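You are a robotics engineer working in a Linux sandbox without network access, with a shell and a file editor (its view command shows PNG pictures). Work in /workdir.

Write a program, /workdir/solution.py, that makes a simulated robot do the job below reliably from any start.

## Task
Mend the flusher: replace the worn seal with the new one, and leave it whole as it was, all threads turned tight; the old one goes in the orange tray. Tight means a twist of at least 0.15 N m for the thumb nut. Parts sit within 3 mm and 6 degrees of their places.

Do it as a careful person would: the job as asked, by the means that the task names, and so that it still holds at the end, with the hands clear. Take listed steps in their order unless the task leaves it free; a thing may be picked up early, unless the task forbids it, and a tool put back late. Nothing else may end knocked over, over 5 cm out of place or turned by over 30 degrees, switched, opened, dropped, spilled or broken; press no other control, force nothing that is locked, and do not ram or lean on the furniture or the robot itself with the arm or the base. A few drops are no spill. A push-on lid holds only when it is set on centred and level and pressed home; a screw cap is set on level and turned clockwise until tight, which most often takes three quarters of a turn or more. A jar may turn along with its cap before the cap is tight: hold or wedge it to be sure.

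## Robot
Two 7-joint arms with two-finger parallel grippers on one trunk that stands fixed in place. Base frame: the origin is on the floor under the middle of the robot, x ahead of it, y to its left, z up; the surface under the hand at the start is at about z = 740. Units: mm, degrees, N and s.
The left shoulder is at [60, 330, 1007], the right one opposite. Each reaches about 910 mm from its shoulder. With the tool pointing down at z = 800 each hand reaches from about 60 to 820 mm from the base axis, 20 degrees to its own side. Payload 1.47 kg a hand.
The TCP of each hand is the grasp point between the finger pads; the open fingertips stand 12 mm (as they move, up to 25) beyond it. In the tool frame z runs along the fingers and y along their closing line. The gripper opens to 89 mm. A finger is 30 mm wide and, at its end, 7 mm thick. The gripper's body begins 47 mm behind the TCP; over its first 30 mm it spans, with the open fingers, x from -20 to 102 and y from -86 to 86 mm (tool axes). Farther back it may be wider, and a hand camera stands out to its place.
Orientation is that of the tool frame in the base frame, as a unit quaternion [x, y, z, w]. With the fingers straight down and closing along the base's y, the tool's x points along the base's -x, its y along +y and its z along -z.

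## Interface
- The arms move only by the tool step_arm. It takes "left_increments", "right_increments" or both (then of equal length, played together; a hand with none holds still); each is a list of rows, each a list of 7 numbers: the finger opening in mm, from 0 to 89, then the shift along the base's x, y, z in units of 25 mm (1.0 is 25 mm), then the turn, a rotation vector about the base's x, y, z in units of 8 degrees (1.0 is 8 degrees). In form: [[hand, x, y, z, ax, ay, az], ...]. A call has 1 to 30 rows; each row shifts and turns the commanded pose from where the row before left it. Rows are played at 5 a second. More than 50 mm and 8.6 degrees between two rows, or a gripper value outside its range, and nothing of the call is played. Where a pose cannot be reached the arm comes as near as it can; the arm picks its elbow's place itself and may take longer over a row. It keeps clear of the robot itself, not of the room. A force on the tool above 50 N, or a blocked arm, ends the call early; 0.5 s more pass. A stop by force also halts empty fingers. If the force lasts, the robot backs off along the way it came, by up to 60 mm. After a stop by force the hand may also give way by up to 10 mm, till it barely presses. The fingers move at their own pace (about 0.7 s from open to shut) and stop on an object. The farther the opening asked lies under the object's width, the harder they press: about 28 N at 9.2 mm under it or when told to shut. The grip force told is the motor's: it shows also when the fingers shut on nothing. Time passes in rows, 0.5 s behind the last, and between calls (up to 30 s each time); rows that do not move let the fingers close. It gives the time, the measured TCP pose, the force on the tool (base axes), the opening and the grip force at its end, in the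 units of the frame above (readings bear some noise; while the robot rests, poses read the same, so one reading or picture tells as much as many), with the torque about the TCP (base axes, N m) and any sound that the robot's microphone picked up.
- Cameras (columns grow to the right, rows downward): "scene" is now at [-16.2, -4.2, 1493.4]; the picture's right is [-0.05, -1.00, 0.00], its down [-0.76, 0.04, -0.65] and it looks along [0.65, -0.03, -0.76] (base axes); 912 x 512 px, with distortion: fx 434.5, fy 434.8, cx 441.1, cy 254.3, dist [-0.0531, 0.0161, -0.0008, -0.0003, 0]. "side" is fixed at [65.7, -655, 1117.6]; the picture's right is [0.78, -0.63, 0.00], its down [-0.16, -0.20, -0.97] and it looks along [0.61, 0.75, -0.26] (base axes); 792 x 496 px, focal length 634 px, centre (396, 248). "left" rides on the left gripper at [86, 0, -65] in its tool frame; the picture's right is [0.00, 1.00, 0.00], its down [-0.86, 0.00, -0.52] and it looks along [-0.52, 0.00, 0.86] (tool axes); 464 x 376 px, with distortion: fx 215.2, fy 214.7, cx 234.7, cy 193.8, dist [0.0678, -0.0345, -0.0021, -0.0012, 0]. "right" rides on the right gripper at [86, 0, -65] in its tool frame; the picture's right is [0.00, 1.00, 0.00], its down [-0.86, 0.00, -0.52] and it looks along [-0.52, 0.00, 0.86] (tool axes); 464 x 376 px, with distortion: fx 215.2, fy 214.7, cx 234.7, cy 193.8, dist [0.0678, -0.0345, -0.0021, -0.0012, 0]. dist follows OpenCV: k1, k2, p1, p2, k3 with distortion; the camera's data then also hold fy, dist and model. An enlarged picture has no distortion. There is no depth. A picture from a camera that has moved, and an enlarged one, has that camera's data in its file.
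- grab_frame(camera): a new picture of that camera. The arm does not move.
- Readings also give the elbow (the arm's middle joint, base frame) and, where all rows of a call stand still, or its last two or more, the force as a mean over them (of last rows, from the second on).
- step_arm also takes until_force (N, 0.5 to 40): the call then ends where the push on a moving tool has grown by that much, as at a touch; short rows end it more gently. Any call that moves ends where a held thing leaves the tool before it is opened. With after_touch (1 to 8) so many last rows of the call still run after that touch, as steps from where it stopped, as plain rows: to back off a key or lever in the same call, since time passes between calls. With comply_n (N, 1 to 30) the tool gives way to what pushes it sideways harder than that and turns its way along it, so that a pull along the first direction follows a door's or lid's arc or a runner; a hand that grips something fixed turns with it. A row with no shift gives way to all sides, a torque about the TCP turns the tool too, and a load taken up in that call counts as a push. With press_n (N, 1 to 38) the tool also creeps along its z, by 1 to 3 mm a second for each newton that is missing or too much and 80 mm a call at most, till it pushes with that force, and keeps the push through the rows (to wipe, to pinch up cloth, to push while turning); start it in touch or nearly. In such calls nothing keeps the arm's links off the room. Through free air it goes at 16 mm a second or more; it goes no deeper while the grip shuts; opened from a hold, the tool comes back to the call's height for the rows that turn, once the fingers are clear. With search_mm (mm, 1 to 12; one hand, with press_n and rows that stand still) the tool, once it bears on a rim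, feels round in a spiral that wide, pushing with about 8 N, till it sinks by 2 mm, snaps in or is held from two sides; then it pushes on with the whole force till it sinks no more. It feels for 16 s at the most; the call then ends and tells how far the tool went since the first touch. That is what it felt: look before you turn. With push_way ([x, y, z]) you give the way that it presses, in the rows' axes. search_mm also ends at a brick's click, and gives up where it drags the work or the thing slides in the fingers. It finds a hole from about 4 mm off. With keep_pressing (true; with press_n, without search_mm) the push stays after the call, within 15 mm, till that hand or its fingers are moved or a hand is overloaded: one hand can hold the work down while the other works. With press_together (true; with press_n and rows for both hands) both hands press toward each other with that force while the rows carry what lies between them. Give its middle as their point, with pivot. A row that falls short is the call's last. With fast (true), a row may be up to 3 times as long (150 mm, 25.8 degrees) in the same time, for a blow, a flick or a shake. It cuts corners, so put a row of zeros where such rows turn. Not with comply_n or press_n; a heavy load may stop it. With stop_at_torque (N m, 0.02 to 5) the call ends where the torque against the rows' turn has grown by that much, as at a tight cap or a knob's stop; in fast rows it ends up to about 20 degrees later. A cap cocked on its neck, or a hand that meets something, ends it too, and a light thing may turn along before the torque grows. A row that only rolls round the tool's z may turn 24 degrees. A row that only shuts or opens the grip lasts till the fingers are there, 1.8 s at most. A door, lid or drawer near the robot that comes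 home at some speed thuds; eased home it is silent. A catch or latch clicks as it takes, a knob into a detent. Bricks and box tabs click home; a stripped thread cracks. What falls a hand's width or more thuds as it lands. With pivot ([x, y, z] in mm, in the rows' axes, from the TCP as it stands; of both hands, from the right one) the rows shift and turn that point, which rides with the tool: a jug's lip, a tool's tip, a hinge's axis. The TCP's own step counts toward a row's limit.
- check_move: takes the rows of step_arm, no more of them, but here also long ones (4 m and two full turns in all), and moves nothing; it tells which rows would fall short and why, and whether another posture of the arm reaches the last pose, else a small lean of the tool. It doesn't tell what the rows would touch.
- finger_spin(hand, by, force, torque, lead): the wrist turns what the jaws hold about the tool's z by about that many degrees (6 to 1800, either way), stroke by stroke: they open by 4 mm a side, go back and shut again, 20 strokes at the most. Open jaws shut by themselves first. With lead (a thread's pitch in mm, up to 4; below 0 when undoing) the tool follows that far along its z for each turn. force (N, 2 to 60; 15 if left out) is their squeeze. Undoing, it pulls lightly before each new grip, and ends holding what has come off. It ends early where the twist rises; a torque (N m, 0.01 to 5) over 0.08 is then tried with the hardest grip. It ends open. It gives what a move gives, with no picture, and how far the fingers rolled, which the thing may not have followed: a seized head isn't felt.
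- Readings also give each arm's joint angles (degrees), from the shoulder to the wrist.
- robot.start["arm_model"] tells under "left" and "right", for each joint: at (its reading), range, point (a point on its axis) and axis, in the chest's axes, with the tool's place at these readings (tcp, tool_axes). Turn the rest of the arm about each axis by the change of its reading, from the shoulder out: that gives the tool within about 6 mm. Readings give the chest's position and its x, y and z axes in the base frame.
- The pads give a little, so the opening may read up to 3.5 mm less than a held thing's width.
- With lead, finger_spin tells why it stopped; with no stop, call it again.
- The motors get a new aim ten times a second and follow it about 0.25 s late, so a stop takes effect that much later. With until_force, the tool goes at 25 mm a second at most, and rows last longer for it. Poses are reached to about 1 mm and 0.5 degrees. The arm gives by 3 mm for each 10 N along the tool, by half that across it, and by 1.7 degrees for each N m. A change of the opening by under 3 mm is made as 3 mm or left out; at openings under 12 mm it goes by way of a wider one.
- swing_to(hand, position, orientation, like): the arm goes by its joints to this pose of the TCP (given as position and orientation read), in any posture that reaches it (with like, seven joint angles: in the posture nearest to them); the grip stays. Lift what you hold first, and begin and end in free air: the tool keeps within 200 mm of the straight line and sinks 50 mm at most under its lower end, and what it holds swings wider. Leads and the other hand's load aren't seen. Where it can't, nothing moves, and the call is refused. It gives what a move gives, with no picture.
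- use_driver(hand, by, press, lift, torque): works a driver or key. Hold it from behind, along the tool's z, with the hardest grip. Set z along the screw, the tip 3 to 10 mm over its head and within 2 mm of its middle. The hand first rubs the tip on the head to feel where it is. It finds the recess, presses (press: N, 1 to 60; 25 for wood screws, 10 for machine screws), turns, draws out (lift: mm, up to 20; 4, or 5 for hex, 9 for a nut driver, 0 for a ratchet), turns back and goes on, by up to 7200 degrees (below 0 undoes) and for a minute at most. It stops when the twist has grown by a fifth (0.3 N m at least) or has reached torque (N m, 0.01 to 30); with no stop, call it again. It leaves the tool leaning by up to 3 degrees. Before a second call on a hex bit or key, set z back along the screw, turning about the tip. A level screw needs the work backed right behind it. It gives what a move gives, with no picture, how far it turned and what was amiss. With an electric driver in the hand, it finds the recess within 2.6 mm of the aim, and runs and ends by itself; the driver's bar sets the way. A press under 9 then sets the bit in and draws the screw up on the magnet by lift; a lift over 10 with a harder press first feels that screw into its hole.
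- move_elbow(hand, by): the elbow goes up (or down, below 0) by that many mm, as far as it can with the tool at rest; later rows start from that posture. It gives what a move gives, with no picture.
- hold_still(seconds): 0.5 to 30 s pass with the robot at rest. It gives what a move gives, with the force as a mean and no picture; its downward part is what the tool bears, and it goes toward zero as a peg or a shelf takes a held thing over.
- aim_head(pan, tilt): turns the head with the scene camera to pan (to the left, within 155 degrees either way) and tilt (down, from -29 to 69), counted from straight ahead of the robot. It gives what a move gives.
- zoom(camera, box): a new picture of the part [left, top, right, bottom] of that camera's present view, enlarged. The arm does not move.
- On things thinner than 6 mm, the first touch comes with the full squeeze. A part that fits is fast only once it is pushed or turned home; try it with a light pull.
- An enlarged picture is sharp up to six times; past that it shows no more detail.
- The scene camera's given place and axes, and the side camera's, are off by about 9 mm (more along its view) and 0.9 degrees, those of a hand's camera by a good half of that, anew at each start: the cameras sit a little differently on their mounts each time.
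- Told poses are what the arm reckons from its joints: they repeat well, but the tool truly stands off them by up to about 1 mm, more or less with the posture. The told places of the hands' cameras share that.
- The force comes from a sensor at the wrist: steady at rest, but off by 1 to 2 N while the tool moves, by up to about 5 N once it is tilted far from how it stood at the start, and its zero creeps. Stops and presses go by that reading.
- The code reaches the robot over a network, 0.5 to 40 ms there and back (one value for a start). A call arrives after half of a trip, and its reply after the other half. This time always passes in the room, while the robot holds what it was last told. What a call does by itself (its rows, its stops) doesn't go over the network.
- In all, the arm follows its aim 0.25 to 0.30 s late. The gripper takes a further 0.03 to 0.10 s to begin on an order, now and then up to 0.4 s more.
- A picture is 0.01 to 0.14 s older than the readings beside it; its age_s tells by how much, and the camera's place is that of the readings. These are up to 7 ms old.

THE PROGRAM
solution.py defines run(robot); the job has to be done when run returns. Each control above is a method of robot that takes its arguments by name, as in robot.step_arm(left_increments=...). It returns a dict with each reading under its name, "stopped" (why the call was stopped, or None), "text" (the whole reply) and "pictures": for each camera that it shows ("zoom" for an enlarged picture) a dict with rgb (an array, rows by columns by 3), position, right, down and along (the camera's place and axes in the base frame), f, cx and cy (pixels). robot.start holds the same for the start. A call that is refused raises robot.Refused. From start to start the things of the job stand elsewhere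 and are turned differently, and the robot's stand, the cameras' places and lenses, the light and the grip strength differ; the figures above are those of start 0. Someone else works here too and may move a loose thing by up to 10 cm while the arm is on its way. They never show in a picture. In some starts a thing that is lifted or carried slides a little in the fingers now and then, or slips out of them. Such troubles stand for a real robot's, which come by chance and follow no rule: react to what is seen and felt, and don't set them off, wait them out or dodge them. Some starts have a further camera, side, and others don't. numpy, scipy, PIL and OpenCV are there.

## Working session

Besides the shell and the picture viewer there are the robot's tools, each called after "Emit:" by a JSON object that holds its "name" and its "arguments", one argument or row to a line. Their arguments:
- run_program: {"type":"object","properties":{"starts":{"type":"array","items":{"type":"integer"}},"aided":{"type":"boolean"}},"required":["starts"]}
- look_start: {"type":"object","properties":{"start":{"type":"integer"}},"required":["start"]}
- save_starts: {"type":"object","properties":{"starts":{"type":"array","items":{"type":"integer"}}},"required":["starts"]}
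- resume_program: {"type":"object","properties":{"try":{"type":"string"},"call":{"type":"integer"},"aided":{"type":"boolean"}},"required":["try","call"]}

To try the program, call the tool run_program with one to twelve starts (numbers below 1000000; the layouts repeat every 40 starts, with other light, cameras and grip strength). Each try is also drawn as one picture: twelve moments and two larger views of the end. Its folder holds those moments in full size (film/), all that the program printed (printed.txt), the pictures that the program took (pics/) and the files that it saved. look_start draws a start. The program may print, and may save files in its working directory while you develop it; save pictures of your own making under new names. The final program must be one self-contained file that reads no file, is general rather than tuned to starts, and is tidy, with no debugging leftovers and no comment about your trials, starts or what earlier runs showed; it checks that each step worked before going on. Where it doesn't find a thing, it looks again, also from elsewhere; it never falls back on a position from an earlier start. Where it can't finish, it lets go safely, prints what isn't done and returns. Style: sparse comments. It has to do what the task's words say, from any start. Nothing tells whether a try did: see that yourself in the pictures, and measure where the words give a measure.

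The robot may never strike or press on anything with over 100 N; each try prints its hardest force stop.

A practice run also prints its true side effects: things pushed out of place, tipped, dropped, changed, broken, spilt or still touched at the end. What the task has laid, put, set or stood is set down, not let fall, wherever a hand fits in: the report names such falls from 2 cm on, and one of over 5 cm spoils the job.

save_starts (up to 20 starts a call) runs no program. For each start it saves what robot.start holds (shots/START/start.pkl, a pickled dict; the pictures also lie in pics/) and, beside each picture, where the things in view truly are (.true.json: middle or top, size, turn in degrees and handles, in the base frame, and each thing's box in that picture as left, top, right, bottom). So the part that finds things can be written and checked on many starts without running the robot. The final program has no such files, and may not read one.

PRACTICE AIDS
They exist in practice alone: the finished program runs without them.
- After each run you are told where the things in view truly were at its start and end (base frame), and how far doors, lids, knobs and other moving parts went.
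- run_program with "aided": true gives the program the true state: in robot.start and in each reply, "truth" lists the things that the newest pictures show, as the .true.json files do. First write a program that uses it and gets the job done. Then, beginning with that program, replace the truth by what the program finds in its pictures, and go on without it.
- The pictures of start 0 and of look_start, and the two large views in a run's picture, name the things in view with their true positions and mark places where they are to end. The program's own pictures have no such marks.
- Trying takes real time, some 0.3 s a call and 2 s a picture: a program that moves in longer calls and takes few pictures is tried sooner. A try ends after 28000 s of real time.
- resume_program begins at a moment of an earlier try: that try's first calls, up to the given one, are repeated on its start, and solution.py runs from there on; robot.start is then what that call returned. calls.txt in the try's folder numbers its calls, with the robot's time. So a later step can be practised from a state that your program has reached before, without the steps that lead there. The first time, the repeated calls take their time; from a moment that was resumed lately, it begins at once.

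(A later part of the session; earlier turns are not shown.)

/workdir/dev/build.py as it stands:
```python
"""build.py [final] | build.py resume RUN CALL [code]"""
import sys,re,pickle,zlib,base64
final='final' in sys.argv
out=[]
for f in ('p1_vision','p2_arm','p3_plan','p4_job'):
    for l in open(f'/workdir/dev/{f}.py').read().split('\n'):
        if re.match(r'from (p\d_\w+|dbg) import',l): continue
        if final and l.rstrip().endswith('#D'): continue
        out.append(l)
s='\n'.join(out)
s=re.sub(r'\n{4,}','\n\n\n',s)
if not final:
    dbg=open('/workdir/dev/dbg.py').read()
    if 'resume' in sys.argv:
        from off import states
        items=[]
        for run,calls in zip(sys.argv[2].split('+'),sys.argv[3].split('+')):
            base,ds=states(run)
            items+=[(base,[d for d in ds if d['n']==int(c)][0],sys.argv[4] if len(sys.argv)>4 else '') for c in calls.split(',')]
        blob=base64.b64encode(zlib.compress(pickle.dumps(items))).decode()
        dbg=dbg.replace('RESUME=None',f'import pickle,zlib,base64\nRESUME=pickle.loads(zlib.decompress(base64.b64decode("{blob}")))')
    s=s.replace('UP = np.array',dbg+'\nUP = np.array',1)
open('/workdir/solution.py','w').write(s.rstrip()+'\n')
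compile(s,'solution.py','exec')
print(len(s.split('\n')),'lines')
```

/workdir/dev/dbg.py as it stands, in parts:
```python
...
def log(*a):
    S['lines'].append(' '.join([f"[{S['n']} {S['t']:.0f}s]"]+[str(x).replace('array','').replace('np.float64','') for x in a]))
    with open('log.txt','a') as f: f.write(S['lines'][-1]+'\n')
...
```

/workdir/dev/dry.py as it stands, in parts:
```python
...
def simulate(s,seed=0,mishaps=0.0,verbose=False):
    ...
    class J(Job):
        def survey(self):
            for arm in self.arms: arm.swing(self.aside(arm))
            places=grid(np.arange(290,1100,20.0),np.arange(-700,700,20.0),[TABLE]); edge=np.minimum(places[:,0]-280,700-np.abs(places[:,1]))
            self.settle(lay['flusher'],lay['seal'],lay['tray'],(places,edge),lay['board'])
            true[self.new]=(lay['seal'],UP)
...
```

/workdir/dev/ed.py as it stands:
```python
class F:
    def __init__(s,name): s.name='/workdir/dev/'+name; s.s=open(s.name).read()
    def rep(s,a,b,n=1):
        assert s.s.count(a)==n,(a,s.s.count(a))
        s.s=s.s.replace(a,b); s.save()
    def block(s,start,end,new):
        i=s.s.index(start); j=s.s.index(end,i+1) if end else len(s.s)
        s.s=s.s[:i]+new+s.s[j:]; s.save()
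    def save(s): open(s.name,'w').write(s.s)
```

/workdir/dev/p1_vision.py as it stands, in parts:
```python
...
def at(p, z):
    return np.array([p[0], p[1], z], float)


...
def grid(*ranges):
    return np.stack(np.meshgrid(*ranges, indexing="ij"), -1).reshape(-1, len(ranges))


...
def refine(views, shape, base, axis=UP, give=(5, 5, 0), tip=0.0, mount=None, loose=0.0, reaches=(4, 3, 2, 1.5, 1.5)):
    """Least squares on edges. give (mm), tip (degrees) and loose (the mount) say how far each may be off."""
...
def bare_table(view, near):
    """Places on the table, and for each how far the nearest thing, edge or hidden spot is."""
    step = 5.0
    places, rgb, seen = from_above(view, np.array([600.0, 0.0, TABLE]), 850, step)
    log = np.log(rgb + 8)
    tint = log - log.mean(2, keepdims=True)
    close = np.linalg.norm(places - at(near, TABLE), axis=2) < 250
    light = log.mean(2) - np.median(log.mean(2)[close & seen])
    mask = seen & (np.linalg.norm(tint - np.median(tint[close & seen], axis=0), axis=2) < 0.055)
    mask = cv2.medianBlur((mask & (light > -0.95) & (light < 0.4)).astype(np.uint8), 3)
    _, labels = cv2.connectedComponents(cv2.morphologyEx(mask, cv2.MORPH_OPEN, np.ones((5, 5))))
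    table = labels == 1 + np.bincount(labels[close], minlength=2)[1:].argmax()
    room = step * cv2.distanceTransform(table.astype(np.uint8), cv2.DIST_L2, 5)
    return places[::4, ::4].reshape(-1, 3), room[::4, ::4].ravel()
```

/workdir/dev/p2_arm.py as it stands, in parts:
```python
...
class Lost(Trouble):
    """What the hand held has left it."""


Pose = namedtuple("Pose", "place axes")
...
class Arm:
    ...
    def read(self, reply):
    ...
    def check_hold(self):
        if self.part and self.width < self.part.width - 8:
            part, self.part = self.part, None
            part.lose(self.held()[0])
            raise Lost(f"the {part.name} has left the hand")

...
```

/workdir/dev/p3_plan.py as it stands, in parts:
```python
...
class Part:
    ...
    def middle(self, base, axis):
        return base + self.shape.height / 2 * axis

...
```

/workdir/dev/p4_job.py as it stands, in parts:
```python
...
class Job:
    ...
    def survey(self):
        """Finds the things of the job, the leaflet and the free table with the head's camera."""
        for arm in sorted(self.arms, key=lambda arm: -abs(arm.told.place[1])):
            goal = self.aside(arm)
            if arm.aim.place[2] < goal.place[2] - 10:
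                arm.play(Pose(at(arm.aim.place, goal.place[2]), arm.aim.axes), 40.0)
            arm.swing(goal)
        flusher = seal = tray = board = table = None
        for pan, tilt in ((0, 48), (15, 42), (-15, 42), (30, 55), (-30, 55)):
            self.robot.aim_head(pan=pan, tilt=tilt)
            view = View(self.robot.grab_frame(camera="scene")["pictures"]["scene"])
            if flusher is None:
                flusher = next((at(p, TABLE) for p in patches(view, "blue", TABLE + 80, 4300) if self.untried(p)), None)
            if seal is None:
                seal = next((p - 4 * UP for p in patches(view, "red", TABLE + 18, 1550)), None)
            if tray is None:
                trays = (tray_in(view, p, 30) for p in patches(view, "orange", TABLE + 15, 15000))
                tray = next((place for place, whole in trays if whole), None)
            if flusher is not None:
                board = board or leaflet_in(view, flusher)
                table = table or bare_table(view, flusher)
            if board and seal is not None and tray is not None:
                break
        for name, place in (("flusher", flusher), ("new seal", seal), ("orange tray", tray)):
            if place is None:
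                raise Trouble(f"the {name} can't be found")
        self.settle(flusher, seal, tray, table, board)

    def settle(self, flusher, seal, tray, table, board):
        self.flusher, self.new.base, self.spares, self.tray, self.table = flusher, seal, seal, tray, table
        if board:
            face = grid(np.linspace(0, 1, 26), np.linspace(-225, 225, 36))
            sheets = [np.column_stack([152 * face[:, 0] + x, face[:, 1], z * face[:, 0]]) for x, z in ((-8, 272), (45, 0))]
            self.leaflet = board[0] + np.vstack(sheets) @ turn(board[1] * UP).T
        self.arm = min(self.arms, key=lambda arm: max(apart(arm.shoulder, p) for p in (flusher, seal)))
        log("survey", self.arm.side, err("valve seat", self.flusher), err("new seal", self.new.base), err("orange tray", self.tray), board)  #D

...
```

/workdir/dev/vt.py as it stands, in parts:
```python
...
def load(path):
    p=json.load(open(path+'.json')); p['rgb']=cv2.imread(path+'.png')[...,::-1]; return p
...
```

```bash
cd /workdir/dev; cat > /tmp/e8.py <<'EOF'
from ed import F
f=F('p2_arm.py')
f.rep('''raise Lost(f"the {part.name} has left the hand")''','''raise Lost(f"the {part.name} isn't in the hand")''')
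f.rep('''    """What the hand held has left it."""''','''    """A part isn't where it was thought to be."""''')
f=F('p4_job.py')
f.rep('''        self.settle(flusher, seal, tray, table, board)

    def settle(self,''','''        self.note_places(flusher, seal, tray, table, board)

    def note_places(self,''')
EOF
PYTHONPATH=. python3 /tmp/e8.py; sed -i 's/self.settle(lay/self.note_places(lay/' dry.py
python3 build.py final; cp ../solution.py /tmp/final.py; python3 - <<'EOF'
import ast,re,collections
s=open('/tmp/final.py').read(); t=ast.parse(s)
for i,l in enumerate(s.split('\n'),1):
    if len(l)>120: print('LONG',i,len(l),l.strip()[:150])
words=collections.Counter(re.findall(r'\w+',s))
for n in ast.walk(t):
    if isinstance(n,(ast.FunctionDef,ast.ClassDef)) and words[n.name]<2: print('unused def',n.name)
    if isinstance(n,ast.FunctionDef):
        st={x.id for x in ast.walk(n) if isinstance(x,ast.Name) and isinstance(x.ctx,ast.Store)}|{a.arg for a in n.args.args}
        ld={x.id for x in ast.walk(n) if isinstance(x,ast.Name) and isinstance(x.ctx,ast.Load)}
        if st-ld-{'_','self'}: print('unused var',n.name,st-ld-{'_','self'})
at_st={x.attr for x in ast.walk(t) if isinstance(x,ast.Attribute) and isinstance(x.ctx,ast.Store)}
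at_ld={x.attr for x in ast.walk(t) if isinstance(x,ast.Attribute) and isinstance(x.ctx,ast.Load)}
print('attrs',at_st-at_ld)
for n in t.body:
    if isinstance(n,ast.Assign):
        for x in ast.walk(n.targets[0]):
            if isinstance(x,ast.Name) and words[x.id]<2: print('unused const',x.id)
print([l for l in s.split('\n') if '#' in l and '-----' not in l])
print(re.findall(r'.*(?:truth|open\(|log\(|keep\(|err\().*',s))
EOF
```

```text
1635 lines
LONG 488 122 self.lens_pose = Pose((self.lens.told - self.told.place) @ self.told.axes, self.told.axes.T @ self.lens.told_axes)
LONG 1011 123 sheets = [np.column_stack([152 * face[:, 0] + x, face[:, 1], z * face[:, 0]]) for x, z in ((-8, 272), (45, 0))]
LONG 1041 121 fit = refine(views, shape, guess + at(solved, 0), axis, mount=arm.mount + np.append(solved[2:], np.zeros(3)),
LONG 1133 122 others = [self.flusher] + [p.middle(p.base, p.axis) for p in self.loose() if p is not part and p.base is not None]
LONG 1340 121 """Lowers the held part past the height at which it has to find a hole or a shaft; gives the pose that did it."""
unused def run
unused def __add__
attrs set()
['# bore and mouth: the radii of the holes in its upper and its lower face', '# lowest hue, highest hue, lowest saturation', '# the table, a tray, the boss in the spares tray', '        # the height at which it is off the rod however far it has slid in the fingers']
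['            misfit = abs(np.log(stats[i, 4] / view.scale(place) ** 2 / area))', '    log = np.log(rgb + 8)', '        self.lower_and_open(arm)', '    def lower_and_open(self, arm):']
```

```bash
cd /workdir/dev; cat > /tmp/e9.py <<'EOF'
from ed import F
f=F('p1_vision.py')
f.rep('''    log = np.log(rgb + 8)
    tint = log - log.mean(2, keepdims=True)
''','''    levels = np.log(rgb + 8)
    tint = levels - levels.mean(2, keepdims=True)
''')
f.rep('''light = log.mean(2) - np.median(log.mean(2)[close & seen])''','''light = levels.mean(2) - np.median(levels.mean(2)[close & seen])''')
f=F('p2_arm.py')
f.rep('''        self.lens_pose = Pose((self.lens.told - self.told.place) @ self.told.axes, self.told.axes.T @ self.lens.told_axes)
''','''        place, axes = self.told
        self.lens_pose = Pose((self.lens.told - place) @ axes, axes.T @ self.lens.told_axes)
''')
f=F('p4_job.py')
f.rep('''            face = grid(np.linspace(0, 1, 26), np.linspace(-225, 225, 36))
            sheets = [np.column_stack([152 * face[:, 0] + x, face[:, 1], z * face[:, 0]]) for x, z in ((-8, 272), (45, 0))]
''','''            share, y = grid(np.linspace(0, 1, 26), np.linspace(-225, 225, 36)).T
            sheets = [np.column_stack([x + 152 * share, y, z * share]) for x, z in ((-8, 272), (45, 0))]
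''')
f.rep('''            fit = refine(views, shape, guess + at(solved, 0), axis, mount=arm.mount + np.append(solved[2:], np.zeros(3)),
                         loose=1.0, reaches=(7, 6, 5, 4, 3, 2, 1.5, 1.5))
''','''            mount = arm.mount + np.append(solved[2:], np.zeros(3))
            fit = refine(views, shape, guess + at(solved, 0), axis, mount=mount, loose=1.0,
                         reaches=(7, 6, 5, 4, 3, 2, 1.5, 1.5))
''')
f.rep('''        others = [self.flusher] + [p.middle(p.base, p.axis) for p in self.loose() if p is not part and p.base is not None]
''','''        others = [self.flusher] + [p.middle(p.base, p.axis) for p in self.loose()
                                   if p is not part and p.base is not None]
''')
f.rep('''"""Lowers the held part past the height at which it has to find a hole or a shaft; gives the pose that did it."""''','''"""Lowers the held part past a height at which it has to find a shaft; gives the pose that did it."""''')
EOF
PYTHONPATH=. python3 /tmp/e9.py; python3 build.py; OMP_NUM_THREADS=1 python3 dry.py '[0,1,2,3]'
```

```text
1744 lines
0/0 ok picks 12 len 11 cpu 2 []
1/0 ok picks 12 len 10 cpu 3 []
2/0 ok picks 12 len 10 cpu 3 []
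3/0 ok picks 12 len 12 cpu 2 []
```

Emit:
{"name": "run_program", "arguments": {
  "starts": [155,156,157,158,159,170,173,178,190,193,194,198]
}}

```text
start 155: the program ran to its end; ended at 998 s after 484 calls; force stops 0; side effects: none; picture: runs/050_start155/film.png
truly, at the start (base frame, mm): valve seat middle [664.0, -158.0, 813.0], turned 113.0 degrees; new seal middle [619.0, -388.0, 757.0], turned 74.0 degrees; valve cage middle [664.0, -158.0, 816.0], turned 113.0 degrees; thumb nut middle [664.0, -158.0, 864.0], turned 113.0 degrees; rod cap middle [664.0, -158.0, 884.0], turned 113.0 degrees; worn seal middle [664.0, -158.0, 793.0], turned 113.0 degrees; orange tray top [600.0, 199.0, 744.0], turned 77.0 degrees; flusher leaflet middle [420.0, -157.0, 873.0], turned 92.0 degrees
truly, at the end (base frame, mm): valve seat middle [664.0, -158.0, 813.0], turned 113.0 degrees; new seal middle [664.0, -159.0, 793.0], turned 95.0 degrees; float middle [665.0, -158.0, 826.0], turned 113.0 degrees; valve cage middle [664.0, -158.0, 816.0], turned 113.0 degrees; thumb nut middle [664.0, -158.0, 864.0], turned 146.0 degrees; rod cap middle [664.0, -158.0, 884.0], turned 116.0 degrees; worn seal middle [601.0, 202.0, 747.0], turned 138.0 degrees; orange tray top [600.0, 199.0, 744.0], turned 77.0 degrees; flusher leaflet middle [420.0, -157.0, 873.0], turned 92.0 degrees
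The thumb nut is tight at 0.31 N m.

start 156: the program ran to its end; ended at 945 s after 455 calls; force stops 0; side effects: none; picture: runs/050_start156/film.png
truly, at the start (base frame, mm): valve seat middle [589.0, 12.0, 813.0], turned -67.0 degrees; new seal middle [634.0, 326.0, 757.0], turned -79.0 degrees; valve cage middle [589.0, 12.0, 816.0], turned -67.0 degrees; thumb nut middle [589.0, 12.0, 864.0], turned -67.0 degrees; rod cap middle [589.0, 12.0, 884.0], turned -67.0 degrees; worn seal middle [589.0, 12.0, 793.0], turned -67.0 degrees; orange tray top [591.0, -229.0, 744.0], turned -69.0 degrees; spares tray middle [634.0, 326.0, 749.0], turned -79.0 degrees
truly, at the end (base frame, mm): valve seat middle [589.0, 12.0, 813.0], turned -68.0 degrees; new seal middle [589.0, 12.0, 793.0], turned -109.0 degrees; valve cage middle [589.0, 11.0, 816.0], turned -66.0 degrees; thumb nut middle [589.0, 12.0, 864.0], turned -72.0 degrees; rod cap middle [589.0, 12.0, 884.0], turned -66.0 degrees; worn seal middle [593.0, -226.0, 747.0], turned -61.0 degrees; orange tray top [592.0, -229.0, 744.0], turned -69.0 degrees
The thumb nut is tight at 0.31 N m.

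start 157: the program ran to its end; ended at 997 s after 488 calls; force stops 0; side effects: none; picture: runs/050_start157/film.png
truly, at the start (base frame, mm): valve seat middle [472.0, -101.0, 813.0], turned -127.0 degrees; new seal middle [592.0, 330.0, 757.0], turned -83.0 degrees; valve cage middle [472.0, -101.0, 816.0], turned -127.0 degrees; thumb nut middle [472.0, -101.0, 864.0], turned -127.0 degrees; rod cap middle [472.0, -101.0, 884.0], turned -127.0 degrees; orange tray top [705.0, -300.0, 744.0], turned -87.0 degrees
truly, at the end (base frame, mm): valve seat middle [472.0, -101.0, 813.0], turned -127.0 degrees; new seal middle [472.0, -101.0, 793.0], turned -130.0 degrees; valve cage middle [472.0, -101.0, 816.0], turned -127.0 degrees; thumb nut middle [472.0, -101.0, 864.0], turned -129.0 degrees; rod cap middle [472.0, -101.0, 884.0], turned -125.0 degrees; worn seal middle [707.0, -298.0, 747.0], turned -151.0 degrees; orange tray top [706.0, -300.0, 744.0], turned -87.0 degrees
The thumb nut is tight at 0.32 N m.

start 158: the program ran to its end; ended at 982 s after 461 calls; force stops 0; side effects: none; picture: runs/050_start158/film.png
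truly, at the start (base frame, mm): valve seat middle [709.0, -134.0, 813.0], turned 49.0 degrees; new seal middle [628.0, -584.0, 757.0], turned 102.0 degrees; valve cage middle [709.0, -134.0, 816.0], turned 49.0 degrees; thumb nut middle [709.0, -134.0, 864.0], turned 49.0 degrees; rod cap middle [709.0, -134.0, 884.0], turned 49.0 degrees; worn seal middle [709.0, -134.0, 793.0], turned 49.0 degrees; orange tray top [702.0, 121.0, 744.0], turned 74.0 degrees; flusher leaflet middle [435.0, -219.0, 873.0], turned 88.0 degrees; spares tray middle [628.0, -584.0, 749.0], turned 102.0 degrees
truly, at the end (base frame, mm): valve seat middle [708.0, -133.0, 813.0], turned 48.0 degrees; new seal middle [708.0, -133.0, 793.0], turned 141.0 degrees; lift tube middle [708.0, -133.0, 823.0], turned 49.0 degrees; valve cage middle [708.0, -133.0, 816.0], turned 25.0 degrees; thumb nut middle [708.0, -133.0, 864.0], turned 39.0 degrees; rod cap middle [708.0, -133.0, 884.0], turned 52.0 degrees; worn seal middle [703.0, 124.0, 747.0], turned 90.0 degrees; orange tray top [702.0, 121.0, 744.0], turned 74.0 degrees; flusher leaflet middle [435.0, -219.0, 873.0], turned 88.0 degrees
The thumb nut is tight at 0.30 N m.

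start 159: the program ran to its end; ended at 956 s after 467 calls; force stops 0; side effects: none; picture: runs/050_start159/film.png
truly, at the start (base frame, mm): valve seat middle [535.0, 81.0, 813.0], turned -83.0 degrees; new seal middle [693.0, 502.0, 757.0], turned -100.0 degrees; valve cage middle [535.0, 81.0, 816.0], turned -83.0 degrees; thumb nut middle [535.0, 81.0, 864.0], turned -83.0 degrees; rod cap middle [535.0, 81.0, 884.0], turned -83.0 degrees; worn seal middle [535.0, 81.0, 793.0], turned -83.0 degrees; orange tray top [665.0, -157.0, 744.0], turned -107.0 degrees
truly, at the end (base frame, mm): valve seat middle [534.0, 81.0, 813.0], turned -83.0 degrees; new seal middle [534.0, 81.0, 793.0], turned -143.0 degrees; valve cage middle [534.0, 81.0, 816.0], turned -84.0 degrees; thumb nut middle [534.0, 81.0, 864.0], turned -88.0 degrees; rod cap middle [534.0, 81.0, 884.0], turned -84.0 degrees; worn seal middle [666.0, -153.0, 747.0], turned -73.0 degrees; orange tray top [665.0, -158.0, 744.0], turned -107.0 degrees
The thumb nut is tight at 0.31 N m.

start 170: the program ran to its end; ended at 974 s after 457 calls; force stops 0; side effects: none; picture: runs/050_start170/film.png
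truly, at the start (base frame, mm): valve seat middle [699.0, -96.0, 813.0], turned 108.0 degrees; new seal middle [742.0, -518.0, 757.0], turned 88.0 degrees; valve cage middle [699.0, -96.0, 816.0], turned 108.0 degrees; thumb nut middle [699.0, -96.0, 864.0], turned 108.0 degrees; rod cap middle [699.0, -96.0, 884.0], turned 108.0 degrees; worn seal middle [699.0, -96.0, 793.0], turned 108.0 degrees; orange tray top [686.0, 121.0, 744.0], turned 100.0 degrees; flusher leaflet middle [443.0, -158.0, 873.0], turned 93.0 degrees
truly, at the end (base frame, mm): valve seat middle [699.0, -96.0, 813.0], turned 108.0 degrees; new seal middle [699.0, -96.0, 793.0], turned 161.0 degrees; float middle [700.0, -96.0, 826.0], turned 108.0 degrees; valve cage middle [700.0, -96.0, 816.0], turned 108.0 degrees; thumb nut middle [699.0, -96.0, 864.0], turned 111.0 degrees; rod cap middle [699.0, -96.0, 884.0], turned 108.0 degrees; worn seal middle [687.0, 125.0, 747.0], turned 124.0 degrees; orange tray top [687.0, 121.0, 744.0], turned 100.0 degrees; flusher leaflet middle [443.0, -158.0, 873.0], turned 93.0 degrees
The thumb nut is tight at 0.31 N m.

start 173: the program ran to its end; ended at 1013 s after 481 calls; force stops 0; side effects: none; picture: runs/050_start173/film.png
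truly, at the start (base frame, mm): valve seat middle [656.0, -115.0, 813.0], turned 146.0 degrees; new seal middle [699.0, -523.0, 757.0], turned 97.0 degrees; valve cage middle [656.0, -115.0, 816.0], turned 146.0 degrees; thumb nut middle [656.0, -115.0, 864.0], turned 146.0 degrees; rod cap middle [656.0, -115.0, 884.0], turned 146.0 degrees; worn seal middle [656.0, -115.0, 793.0], turned 146.0 degrees; orange tray top [653.0, 106.0, 744.0], turned 81.0 degrees; flusher leaflet middle [447.0, -141.0, 873.0], turned 89.0 degrees; scrap tray middle [653.0, 106.0, 752.0], turned 81.0 degrees
truly, at the end (base frame, mm): valve seat middle [656.0, -115.0, 813.0], turned 146.0 degrees; new seal middle [656.0, -116.0, 793.0], turned 157.0 degrees; valve cage middle [657.0, -115.0, 816.0], turned 145.0 degrees; thumb nut middle [656.0, -115.0, 864.0], turned 143.0 degrees; rod cap middle [656.0, -115.0, 884.0], turned 146.0 degrees; worn seal middle [654.0, 109.0, 747.0], turned -172.0 degrees; orange tray top [653.0, 106.0, 744.0], turned 81.0 degrees
The thumb nut is tight at 0.30 N m.

start 178: the program ran to its end; ended at 940 s after 463 calls; force stops 0; side effects: none; picture: runs/050_start178/film.png
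truly, at the start (base frame, mm): valve seat middle [501.0, 102.0, 813.0], turned -134.0 degrees; new seal middle [688.0, 492.0, 757.0], turned -99.0 degrees; valve cage middle [501.0, 102.0, 816.0], turned -134.0 degrees; thumb nut middle [501.0, 102.0, 864.0], turned -134.0 degrees; rod cap middle [501.0, 102.0, 884.0], turned -134.0 degrees; worn seal middle [501.0, 102.0, 793.0], turned -134.0 degrees; orange tray top [693.0, -163.0, 744.0], turned -62.0 degrees
truly, at the end (base frame, mm): valve seat middle [500.0, 102.0, 813.0], turned -134.0 degrees; new seal middle [500.0, 102.0, 793.0], turned -135.0 degrees; valve cage middle [501.0, 102.0, 816.0], turned -133.0 degrees; thumb nut middle [500.0, 102.0, 864.0], turned -154.0 degrees; rod cap middle [500.0, 102.0, 884.0], turned -134.0 degrees; worn seal middle [693.0, -160.0, 747.0], turned -126.0 degrees; orange tray top [693.0, -163.0, 744.0], turned -62.0 degrees
The thumb nut is tight at 0.31 N m.

start 190: the program ran to its end; ended at 941 s after 461 calls; force stops 0; side effects: none; picture: runs/050_start190/film.png
truly, at the start (base frame, mm): valve seat middle [569.0, 357.0, 813.0], turned -136.0 degrees; new seal middle [668.0, 502.0, 757.0], turned -109.0 degrees; valve cage middle [569.0, 357.0, 816.0], turned -136.0 degrees; thumb nut middle [569.0, 357.0, 864.0], turned -136.0 degrees; rod cap middle [569.0, 357.0, 884.0], turned -136.0 degrees; worn seal middle [569.0, 357.0, 793.0], turned -136.0 degrees; orange tray top [679.0, -75.0, 744.0], turned -79.0 degrees; spares tray middle [668.0, 502.0, 749.0], turned -109.0 degrees; scrap tray middle [679.0, -75.0, 752.0], turned -79.0 degrees
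truly, at the end (base frame, mm): valve seat middle [569.0, 356.0, 813.0], turned -137.0 degrees; new seal middle [569.0, 356.0, 793.0], turned -57.0 degrees; valve cage middle [570.0, 356.0, 816.0], turned -140.0 degrees; thumb nut middle [569.0, 356.0, 864.0], turned -151.0 degrees; rod cap middle [569.0, 356.0, 884.0], turned -140.0 degrees; worn seal middle [680.0, -72.0, 747.0], turned -176.0 degrees; orange tray top [679.0, -76.0, 744.0], turned -80.0 degrees
The thumb nut is tight at 0.30 N m.

start 193: the program ran to its end; ended at 1048 s after 493 calls; force stops 0; side effects: none; picture: runs/050_start193/film.png
truly, at the start (base frame, mm): valve seat middle [690.0, 179.0, 813.0], turned -107.0 degrees; new seal middle [624.0, 329.0, 757.0], turned -73.0 degrees; valve cage middle [690.0, 179.0, 816.0], turned -107.0 degrees; thumb nut middle [690.0, 179.0, 864.0], turned -107.0 degrees; rod cap middle [690.0, 179.0, 884.0], turned -107.0 degrees; worn seal middle [690.0, 179.0, 793.0], turned -107.0 degrees; orange tray top [669.0, -278.0, 744.0], turned -80.0 degrees
truly, at the end (base frame, mm): valve seat middle [689.0, 179.0, 813.0], turned -109.0 degrees; new seal middle [689.0, 179.0, 793.0], turned -88.0 degrees; valve cage middle [689.0, 179.0, 816.0], turned -109.0 degrees; thumb nut middle [689.0, 179.0, 864.0], turned -103.0 degrees; rod cap middle [689.0, 179.0, 884.0], turned -107.0 degrees; worn seal middle [670.0, -276.0, 747.0], turned -175.0 degrees; orange tray top [669.0, -278.0, 744.0], turned -80.0 degrees
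Trying again: the float isn't in the hand.
Trying again: the float isn't in the hand.
The thumb nut is tight at 0.32 N m.

start 194: the program ran to its end; ended at 785 s after 368 calls; force stops 0; side effects: fv worn is still touched; picture: runs/050_start194/film.png
truly, at the start (base frame, mm): valve seat middle [662.0, -174.0, 813.0], turned 117.0 degrees; new seal middle [633.0, -403.0, 757.0], turned 84.0 degrees; valve cage middle [662.0, -174.0, 816.0], turned 117.0 degrees; thumb nut middle [662.0, -174.0, 864.0], turned 117.0 degrees; rod cap middle [662.0, -174.0, 884.0], turned 117.0 degrees; worn seal middle [662.0, -174.0, 793.0], turned 117.0 degrees; orange tray top [627.0, 151.0, 744.0], turned 116.0 degrees; flusher leaflet middle [422.0, -182.0, 873.0], turned 92.0 degrees; spares tray middle [633.0, -403.0, 749.0], turned 84.0 degrees
truly, at the end (base frame, mm): valve seat middle [662.0, -174.0, 813.0], turned 117.0 degrees; new seal middle [633.0, -403.0, 757.0], turned 84.0 degrees; lift tube middle [570.0, -569.0, 767.0], turned 78.0 degrees; float middle [470.0, -469.0, 754.0], turned 84.0 degrees; valve cage middle [650.0, -49.0, 781.0], turned 127.0 degrees; thumb nut middle [590.0, -9.0, 746.0], turned 145.0 degrees; rod cap middle [590.0, -88.0, 749.0], turned 127.0 degrees; worn seal middle [112.0, -109.0, 743.0], turned -157.0 degrees; orange tray top [627.0, 151.0, 744.0], turned 116.0 degrees; flusher leaflet middle [422.0, -182.0, 873.0], turned 92.0 degrees
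Trying again: the worn seal isn't in the hand.
Trying again: the worn seal isn't in the hand.
Trying again: the worn seal isn't in the hand.
Trying again: the worn seal isn't in the hand.
Trying again: the worn seal isn't in the hand.
Stopped: the worn seal isn't in the hand.
Not done: the worn seal isn't in the orange tray.
Not done: the new seal isn't in its place.
Not done: the lift tube isn't in its place.
Not done: the float isn't in its place.
Not done: the valve cage isn't in its place.
Not done: the thumb nut isn't in its place.
Not done: the rod cap isn't in its place.

start 198: the program ran to its end; ended at 993 s after 486 calls; force stops 0; side effects: none; picture: runs/050_start198/film.png
truly, at the start (base frame, mm): valve seat middle [709.0, -133.0, 813.0], turned 49.0 degrees; new seal middle [628.0, -584.0, 757.0], turned 102.0 degrees; valve cage middle [709.0, -133.0, 816.0], turned 49.0 degrees; thumb nut middle [709.0, -133.0, 864.0], turned 49.0 degrees; rod cap middle [709.0, -133.0, 884.0], turned 49.0 degrees; worn seal middle [709.0, -133.0, 793.0], turned 49.0 degrees; orange tray top [702.0, 121.0, 744.0], turned 74.0 degrees; flusher leaflet middle [435.0, -219.0, 873.0], turned 88.0 degrees
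truly, at the end (base frame, mm): valve seat middle [709.0, -135.0, 813.0], turned 49.0 degrees; new seal middle [709.0, -134.0, 793.0], turned 118.0 degrees; valve cage middle [709.0, -134.0, 816.0], turned 50.0 degrees; thumb nut middle [709.0, -135.0, 864.0], turned 34.0 degrees; rod cap middle [709.0, -135.0, 884.0], turned 49.0 degrees; worn seal middle [702.0, 123.0, 747.0], turned 90.0 degrees; orange tray top [702.0, 121.0, 744.0], turned 74.0 degrees; flusher leaflet middle [435.0, -219.0, 873.0], turned 88.0 degrees
Trying again: the lift tube isn't in the hand.
The thumb nut is tight at 0.33 N m.
```

```bash
cd /workdir/runs; sed -n '/level worn seal/,$p' 050_start194/log.txt | grep -v "^\[.*STEP\| 0.0$" | cut -c1-210 | head -50
```

```text
[181 444s]   level worn seal 0.74 0.75 [-0.1 -0.3 -0.4] home
[184 453s]   grip worn seal 42.9 [-1.  -0.3 -0.7]
[186 455s]    rubs worn seal 103.3 [-2.2 -0.6  1.4]
[195 482s]   hold worn seal 0.56 [-0.1 -0.1 -0.1] | 0.65 [ 0.9  0.2 -1.2] [-0.6 -3.8 -0.2]  true at [ 109.2 -109.3  776.5]
[198 489s]   down worn seal 11.3 [0.  1.2 0.1]
[202 493s]   spot worn seal 8 1 (0.73, (0.0), ([0., 0., 1.]), 'at [ 109.6 -107.1  740. ]')
[204 494s]       # CHECK right hand would fall short: row 2 (row 2: the arm would meet the robot's body; short by 118.0 mm and 49.0 degrees; another posture of the arm reaches the last pose)
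[207 500s]       # swing_to {'hand': 'right'} | None [] [329.7, -450.5, 1131.5] 61.5 [-41. -34.  11. 120.   6.  94.  -8.]
[209 504s]       # move_elbow {'hand': 'left', 'by': 300} | None ['left hand out of reach, approached as far as the arm can: row 1'] [248.5, -0.6, 1131.7] 88.8 [ 48. -18.  10. 108.   3.  90.   4.]
[214 521s] cal 0 50 [(([ 2.4,  4.5, -2.5]), 0.53)]
[217 528s] cal 50 16 [(([ 1.7, -3.3, -2.4]), 0.63)]
[220 532s] cal -50 16 [(([-4.6,  3.9, -2.5]), 0.65)]
[223 536s] cal 0 16 [(([ 3.1, -0.7, -2.3]), 0.56)]
[223 536s] mount [ 3.3 -0.6 -3.9  0.2 -0.2 -0. ] 0.57 at [ 109.8 -105.9  740. ]
[226 539s]   spot worn seal 8 1 (0.69, (0.0), ([0., 0., 1.]), 'at [ 110.2 -105.7  740. ]')
[229 546s]   floor 3.8 [-1.7  1.   1.6]
[231 548s]   grip worn seal 36.0 [-1.3  2.   4.6]
[231 548s] TROUBLE the worn seal isn't in the hand
[237 558s]       # swing_to {'hand': 'left'} | None [] [330.1, 450.3, 1131.6] 36.0 [-41. -34.  11. 120.   6.  94.  -8.]
[240 564s]       # move_elbow {'hand': 'right', 'by': 300} | None ['right hand out of reach, approached as far as the arm can: row 1'] [111.2, -105.5, 1025.4] 88.8 [ 58. -53.  13. 147.  10.  85. -12.]
[243 566s]   spot worn seal 150 1 (0.7, (0.0), ([0., 0., 1.]), 'at [ 109.8 -107.7  740. ]')
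[250 580s]       # move_elbow {'hand': 'left', 'by': 300} | None ['left hand out of reach, approached as far as the arm can: row 1'] [110.1, -106.1, 920.9] 63.9 [ 51. -19.  44. 155.  68.   5. -52.]
[253 586s]   spot worn seal 8 2 (0.69, (0.0), ([0., 0., 1.]), 'at [ 110.8 -106.2  740. ]')
[256 593s]   floor 4.4 [-1.9  1.   1.8]
[258 595s]   grip worn seal 36.0 [-2.3  1.5  5.6]
[258 595s] TROUBLE the worn seal isn't in the hand
[264 606s]       # swing_to {'hand': 'left'} | None [] [330.4, 450.3, 1131.8] 36.0 [-41. -34.  11. 120.   6.  94.  -8.]
[269 612s]   spot worn seal 150 1 (0.68, (0.0), ([0., 0., 1.]), 'at [ 109.9 -108.   740. ]')
[275 622s]       # move_elbow {'hand': 'left', 'by': 300} | None ['left hand out of reach, approached as far as the arm can: row 1'] [331.6, 127.9, 1131.6] 63.9 [ 21. -43.   6. 132.  15.  72.  -4.]
[279 630s]   spot worn seal 8 2 (0.69, (0.0), ([0., 0., 1.]), 'at [ 110.2 -106.4  740. ]')
[282 637s]   floor 4.8 [-1.5  0.7  1.7]
[284 639s]   grip worn seal 36.0 [-0.7  2.1  5.5]
[284 639s] TROUBLE the worn seal isn't in the hand
[290 650s]       # swing_to {'hand': 'left'} | None [] [329.9, 449.7, 1131.9] 36.0 [-41. -34.  11. 120.   6.  94.  -7.]
[295 656s]   spot worn seal 150 1 (0.69, (0.0), ([0., 0., 1.]), 'at [ 111.6 -108.2  740. ]')
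[302 668s]       # move_elbow {'hand': 'left', 'by': 300} | None ['left hand out of reach, approached as far as the arm can: row 1'] [111.5, -105.5, 920.4] 63.9 [ 53. -19.  41. 155.  66.   5. -51.]
[305 674s]   spot worn seal 8 2 (0.71, (0.0), ([0., 0., 1.]), 'at [ 112.4 -106.9  740. ]')
[308 681s]   floor 4.0 [-1.7  0.9  1.9]
[310 683s]   grip worn seal 36.0 [-1.9  1.7  6.3]
[310 683s] TROUBLE the worn seal isn't in the hand
[316 694s]       # swing_to {'hand': 'left'} | None [] [329.8, 449.8, 1131.8] 36.0 [-41. -34.  11. 120.   6.  94.  -8.]
[321 700s]   spot worn seal 150 1 (0.68, (0.0), ([0., 0., 1.]), 'at [ 112.8 -108.5  740. ]')
[328 714s]       # move_elbow {'hand': 'left', 'by': 300} | None ['left hand out of reach, approached as far as the arm can: row 1'] [112.9, -107.7, 920.9] 63.9 [ 56. -18.  38. 155.  62.   2. -48.]
[331 720s]   spot worn seal 8 2 (0.7, (0.0), ([0., 0., 1.]), 'at [ 113.5 -107.3  740. ]')
[334 727s]   floor 4.1 [-2.   1.   1.8]
[336 729s]   grip worn seal 36.0 [-2.   2.5  5.5]
[336 729s] TROUBLE the worn seal isn't in the hand
[342 739s]       # swing_to {'hand': 'left'} | None [] [330.1, 449.7, 1132.5] 36.0 [-40. -34.  10. 120.   6.  94.  -8.]
[347 745s]   spot worn seal 150 1 (0.67, (0.0), ([0., 0., 1.]), 'at [ 112.2 -109.1  740. ]')
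[353 756s]       # move_elbow {'hand': 'left', 'by': 300} | None ['left hand out of reach, approached as far as the arm can: row 1'] [333.3, 129.7, 1131.6] 63.9 [ 25. -42.   4. 132.  13.  72.  -2.]
```

View /workdir/runs/050_start194/film.png

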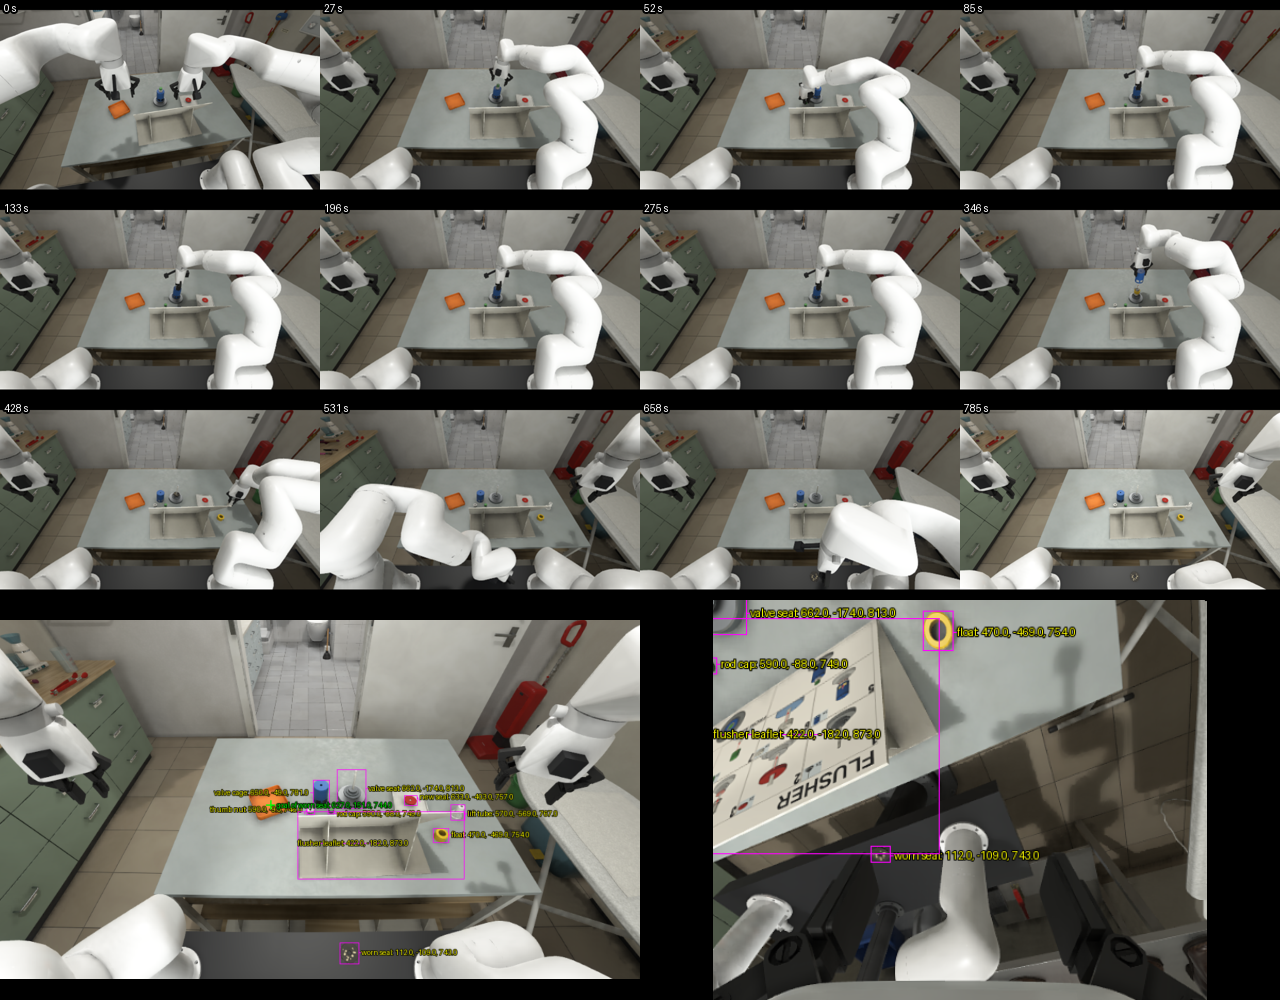

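```bash
cd /workdir/runs; awk '$1>=226 && $1<=233' 050_start194/trace.txt | cut -c1-230; echo; awk '$1>=215 && $1<=221' 048_start132/trace.txt | cut -c1-230; grep -h "floor \|down worn" 0[245]*/log.txt | cut -d' ' -f3- | awk '{if($1=="floor")f=f" "$2; else d=d" "$4} END{print "floor",f; print "down",d}'; grep -l "floor " 0[45]*/log.txt | tr '\n' ' '
cd ../dev; python3 - <<'EOF'
import pickle,glob,numpy as np,cv2
ims=[]
for f in sorted(glob.glob('../runs/04[789]_*/base.pkl')+glob.glob('../runs/050_*/base.pkl')):
    p,e=pickle.load(open(f,'rb'))['table']
    ok=e>0
    if p[ok][:,0].min()<235 or np.abs(p[ok][:,1]).max()>820: print(f[-22:-9],p[ok].min(0)[:2],p[ok].max(0)[:2],(e>45).sum(),((e>45)&(p[:,0]<280)).sum())
    n=int(np.sqrt(len(e))); im=np.clip(e.reshape(n,n)[::-1,::-1]*2+40*(e.reshape(n,n)[::-1,::-1]>0),0,255).astype(np.uint8)
    im=cv2.resize(im,None,fx=2,fy=2,interpolation=cv2.INTER_NEAREST); cv2.putText(im,f[-12:-9],(2,12),0,0.45,255); ims.append(im)
cv2.imwrite('m0.png',np.vstack([np.hstack(ims[i:i+8]) for i in range(0,48,8)]))
EOF
```

```text
227 539.8 step_arm left n1 g64 d[0.6 0.  0. ] p[109.3, -103.0, 831.3] F[-1.7, 0.9, 1.6] T[0.05, -0.19, 0.17] w63.9 j[112.   4. -30. 163.  -6. -25.   6.] None []
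228 542.8 step_arm left n12 g64 d[  0.2  -0.1 -56.3] p[110.0, -102.9, 774.6] F[-1.7, 1.1, 1.9] T[0.06, -0.17, 0.17] w63.9 j[105.  22. -25. 160. -12. -39.  14.] None []
229 546.3 step_arm left n15 g64 d[  0.   0. -17.] p[109.9, -103.3, 769.0] F[-1.7, 1.0, 1.6] T[0.06, -0.18, 0.17] w63.9 j[105.  23. -24. 160. -12. -40.  14.] None []
230 547.1 step_arm left n1 g64 d[0.  0.  3.6] p[110.1, -103.1, 772.3] F[-1.9, 1.1, 1.7] T[0.04, -0.2, 0.18] w63.9 j[105.  22. -24. 160. -12. -39.  14.] None []
231 548.2 step_arm left n1 g36 d[0. 0. 0.] p[110.1, -103.2, 774.8] F[-1.3, 2.0, 4.6] T[0.03, -0.14, 0.15] w36.0 j[105.  22. -24. 160. -12. -39.  14.] None []
232 549.8 step_arm left n5 g36 d[ 0.   0.  22.5] p[109.8, -102.6, 795.7] F[-1.6, 1.1, 1.4] T[0.01, -0.17, 0.15] w36.0 j[106.  15. -26. 162. -11. -34.  12.] None []

216 516.2 step_arm right n1 g64 d[ 0.5 -0.   0. ] p[566.1, -77.8, 830.4] F[-2.0, -0.9, -0.9] T[0.18, -0.29, -0.08] w63.5 j[  52.   21.  -27.  126.  116.   24. -125.] None []
217 519.1 step_arm right n12 g64 d[ -0.2   0.  -56.1] p[566.0, -77.4, 774.4] F[-2.0, -1.1, -1.1] T[0.21, -0.3, -0.07] w63.5 j[  51.   30.  -27.  124.  126.   29. -134.] None []
218 521.6 step_arm right n15 g64 d[  0.   0. -17.] p[565.8, -77.7, 765.7] F[-2.1, -0.9, -0.5] T[0.17, -0.29, -0.07] w63.5 j[  51.   31.  -27.  123.  127.   30. -135.] stopped in row 10 (right hand): the force on the tool changed b
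219 522.3 step_arm right n1 g64 d[0.  0.  3.2] p[565.8, -77.6, 768.6] F[-1.8, -1.0, -1.0] T[0.19, -0.28, -0.06] w63.5 j[  51.   31.  -27.  124.  127.   30. -134.] None []
220 523.3 step_arm right n1 g36 d[0. 0. 0.] p[566.0, -77.5, 768.8] F[-2.1, -1.2, -1.4] T[0.26, -0.34, -0.07] w44.1 j[  51.   31.  -27.  124.  127.   30. -135.] None []
221 524.6 step_arm right n3 g36 d[ 0.  0. 30.] p[566.2, -77.5, 799.1] F[-2.0, -1.3, -1.1] T[0.23, -0.29, -0.06] w43.7 j[  52.   26.  -27.  125.  122.   27. -131.] None []
floor  -0.2 0.4 -0.0 -0.0 0.1 0.1 -0.1 0.8 0.5 3.8 4.4 4.8 4.0 4.1 4.2
down  8.3 7.9 6.0 6.6 5.9 5.6 5.8 7.3 8.5 4.4 8.1 8.1 7.3 8.3 8.2 8.3 7.7 0.2 6.0 6.9 8.2 -0.1 5.2 11.4 7.6 8.5 4.7 8.8 10.3 8.2 5.6 6.5 7.9 8.9 7.0 0.1 8.2 7.2 7.7 8.4 8.3 4.7 7.8 6.2 8.2 9.2 8.2 7.7 6.1 7.0 7.7 6.9 6.4 5.5 6.2 8.6 5.8 6.2 7.8 6.7 5.2 -0.2 7.2 5.2 6.1 7.6 7.4 7.9 4.8 8.5 4.4 5.5 7.5 -0.4 5.4 4.6 5.1 7.4 8.2 0.6 5.0 4.9 8.5 7.3 6.0 5.0 5.5 7.5 8.1 6.9 7.4 7.9 5.5 6.6 7.6 8.5 7.0 7.7 8.4 8.7 8.6 6.3 7.8 8.1 8.9 8.3 5.6 7.5 4.9 7.7 6.1 7.8 5.3 1.1 11.3 6.8
047_start126/log.txt 048_start132/log.txt 050_start193/log.txt 050_start194/log.txt /047_start120 [  90. -750.] [1130.  690.] 1560 73
/047_start121 [ 130. -570.] [1050.  590.] 1438 42
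/047_start122 [ 130. -630.] [1070.  710.] 1507 22
/047_start124 [ 230. -570.] [1450.  610.] 1615 39
/047_start127 [ 150. -510.] [1010.  690.] 1466 89
/047_start129 [ 150. -550.] [990. 810.] 1340 78
/047_start130 [ 290. -850.] [1450.  850.] 2055 0
/047_start131 [ 110. -610.] [1450.  790.] 1691 107
/048_start132 [  90. -650.] [1050.  650.] 1564 107
/048_start133 [ 310. -850.] [1450.  410.] 2321 0
/048_start134 [  90. -670.] [1450.  730.] 1613 51
/048_start135 [ 130. -610.] [1450.  790.] 1552 39
/048_start137 [  70. -350.] [1450.  810.] 1470 68
/048_start138 [ 130. -410.] [1450.  790.] 1612 16
/048_start139 [  50. -390.] [1090.  850.] 1536 66
/048_start140 [ 170. -530.] [1450.  690.] 1659 55
/048_start141 [  70. -790.] [1450.  730.] 1707 97
/048_start142 [  70. -850.] [1110.  750.] 1576 41
/049_start140 [ 170. -530.] [1450.  690.] 1652 55
/049_start144 [  50. -550.] [1030.  810.] 1525 112
/049_start145 [ 110. -410.] [1450.  810.] 1684 52
/049_start150 [ 130. -410.] [1450.  790.] 1462 10
/049_start151 [  90. -470.] [1090.  750.] 1464 10
/049_start152 [  90. -550.] [1450.  690.] 1672 44
/049_start153 [ 150. -570.] [1450.  610.] 1780 35
/049_start154 [ 110. -850.] [1450.  770.] 2546 2
/050_start155 [  50. -850.] [1450.  850.] 3161 76
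/050_start156 [  30. -670.] [1010.  730.] 1436 118
/050_start157 [ 150. -530.] [1010.  630.] 1428 73
/050_start158 [  70. -790.] [1090.  370.] 1225 21
/050_start159 [ 150. -410.] [1450.  770.] 1512 7
/050_start170 [ 290. -850.] [1450.  470.] 2273 0
/050_start173 [ 310. -850.] [1450.  650.] 2430 0
/050_start178 [  90. -390.] [1110.  790.] 1484 26
/050_start193 [ 110. -570.] [1370.  610.] 1526 149
/050_start194 [  70. -850.] [1450.  850.] 2650 93
/050_start198 [ 150. -850.] [1450.  470.] 2317 0
```

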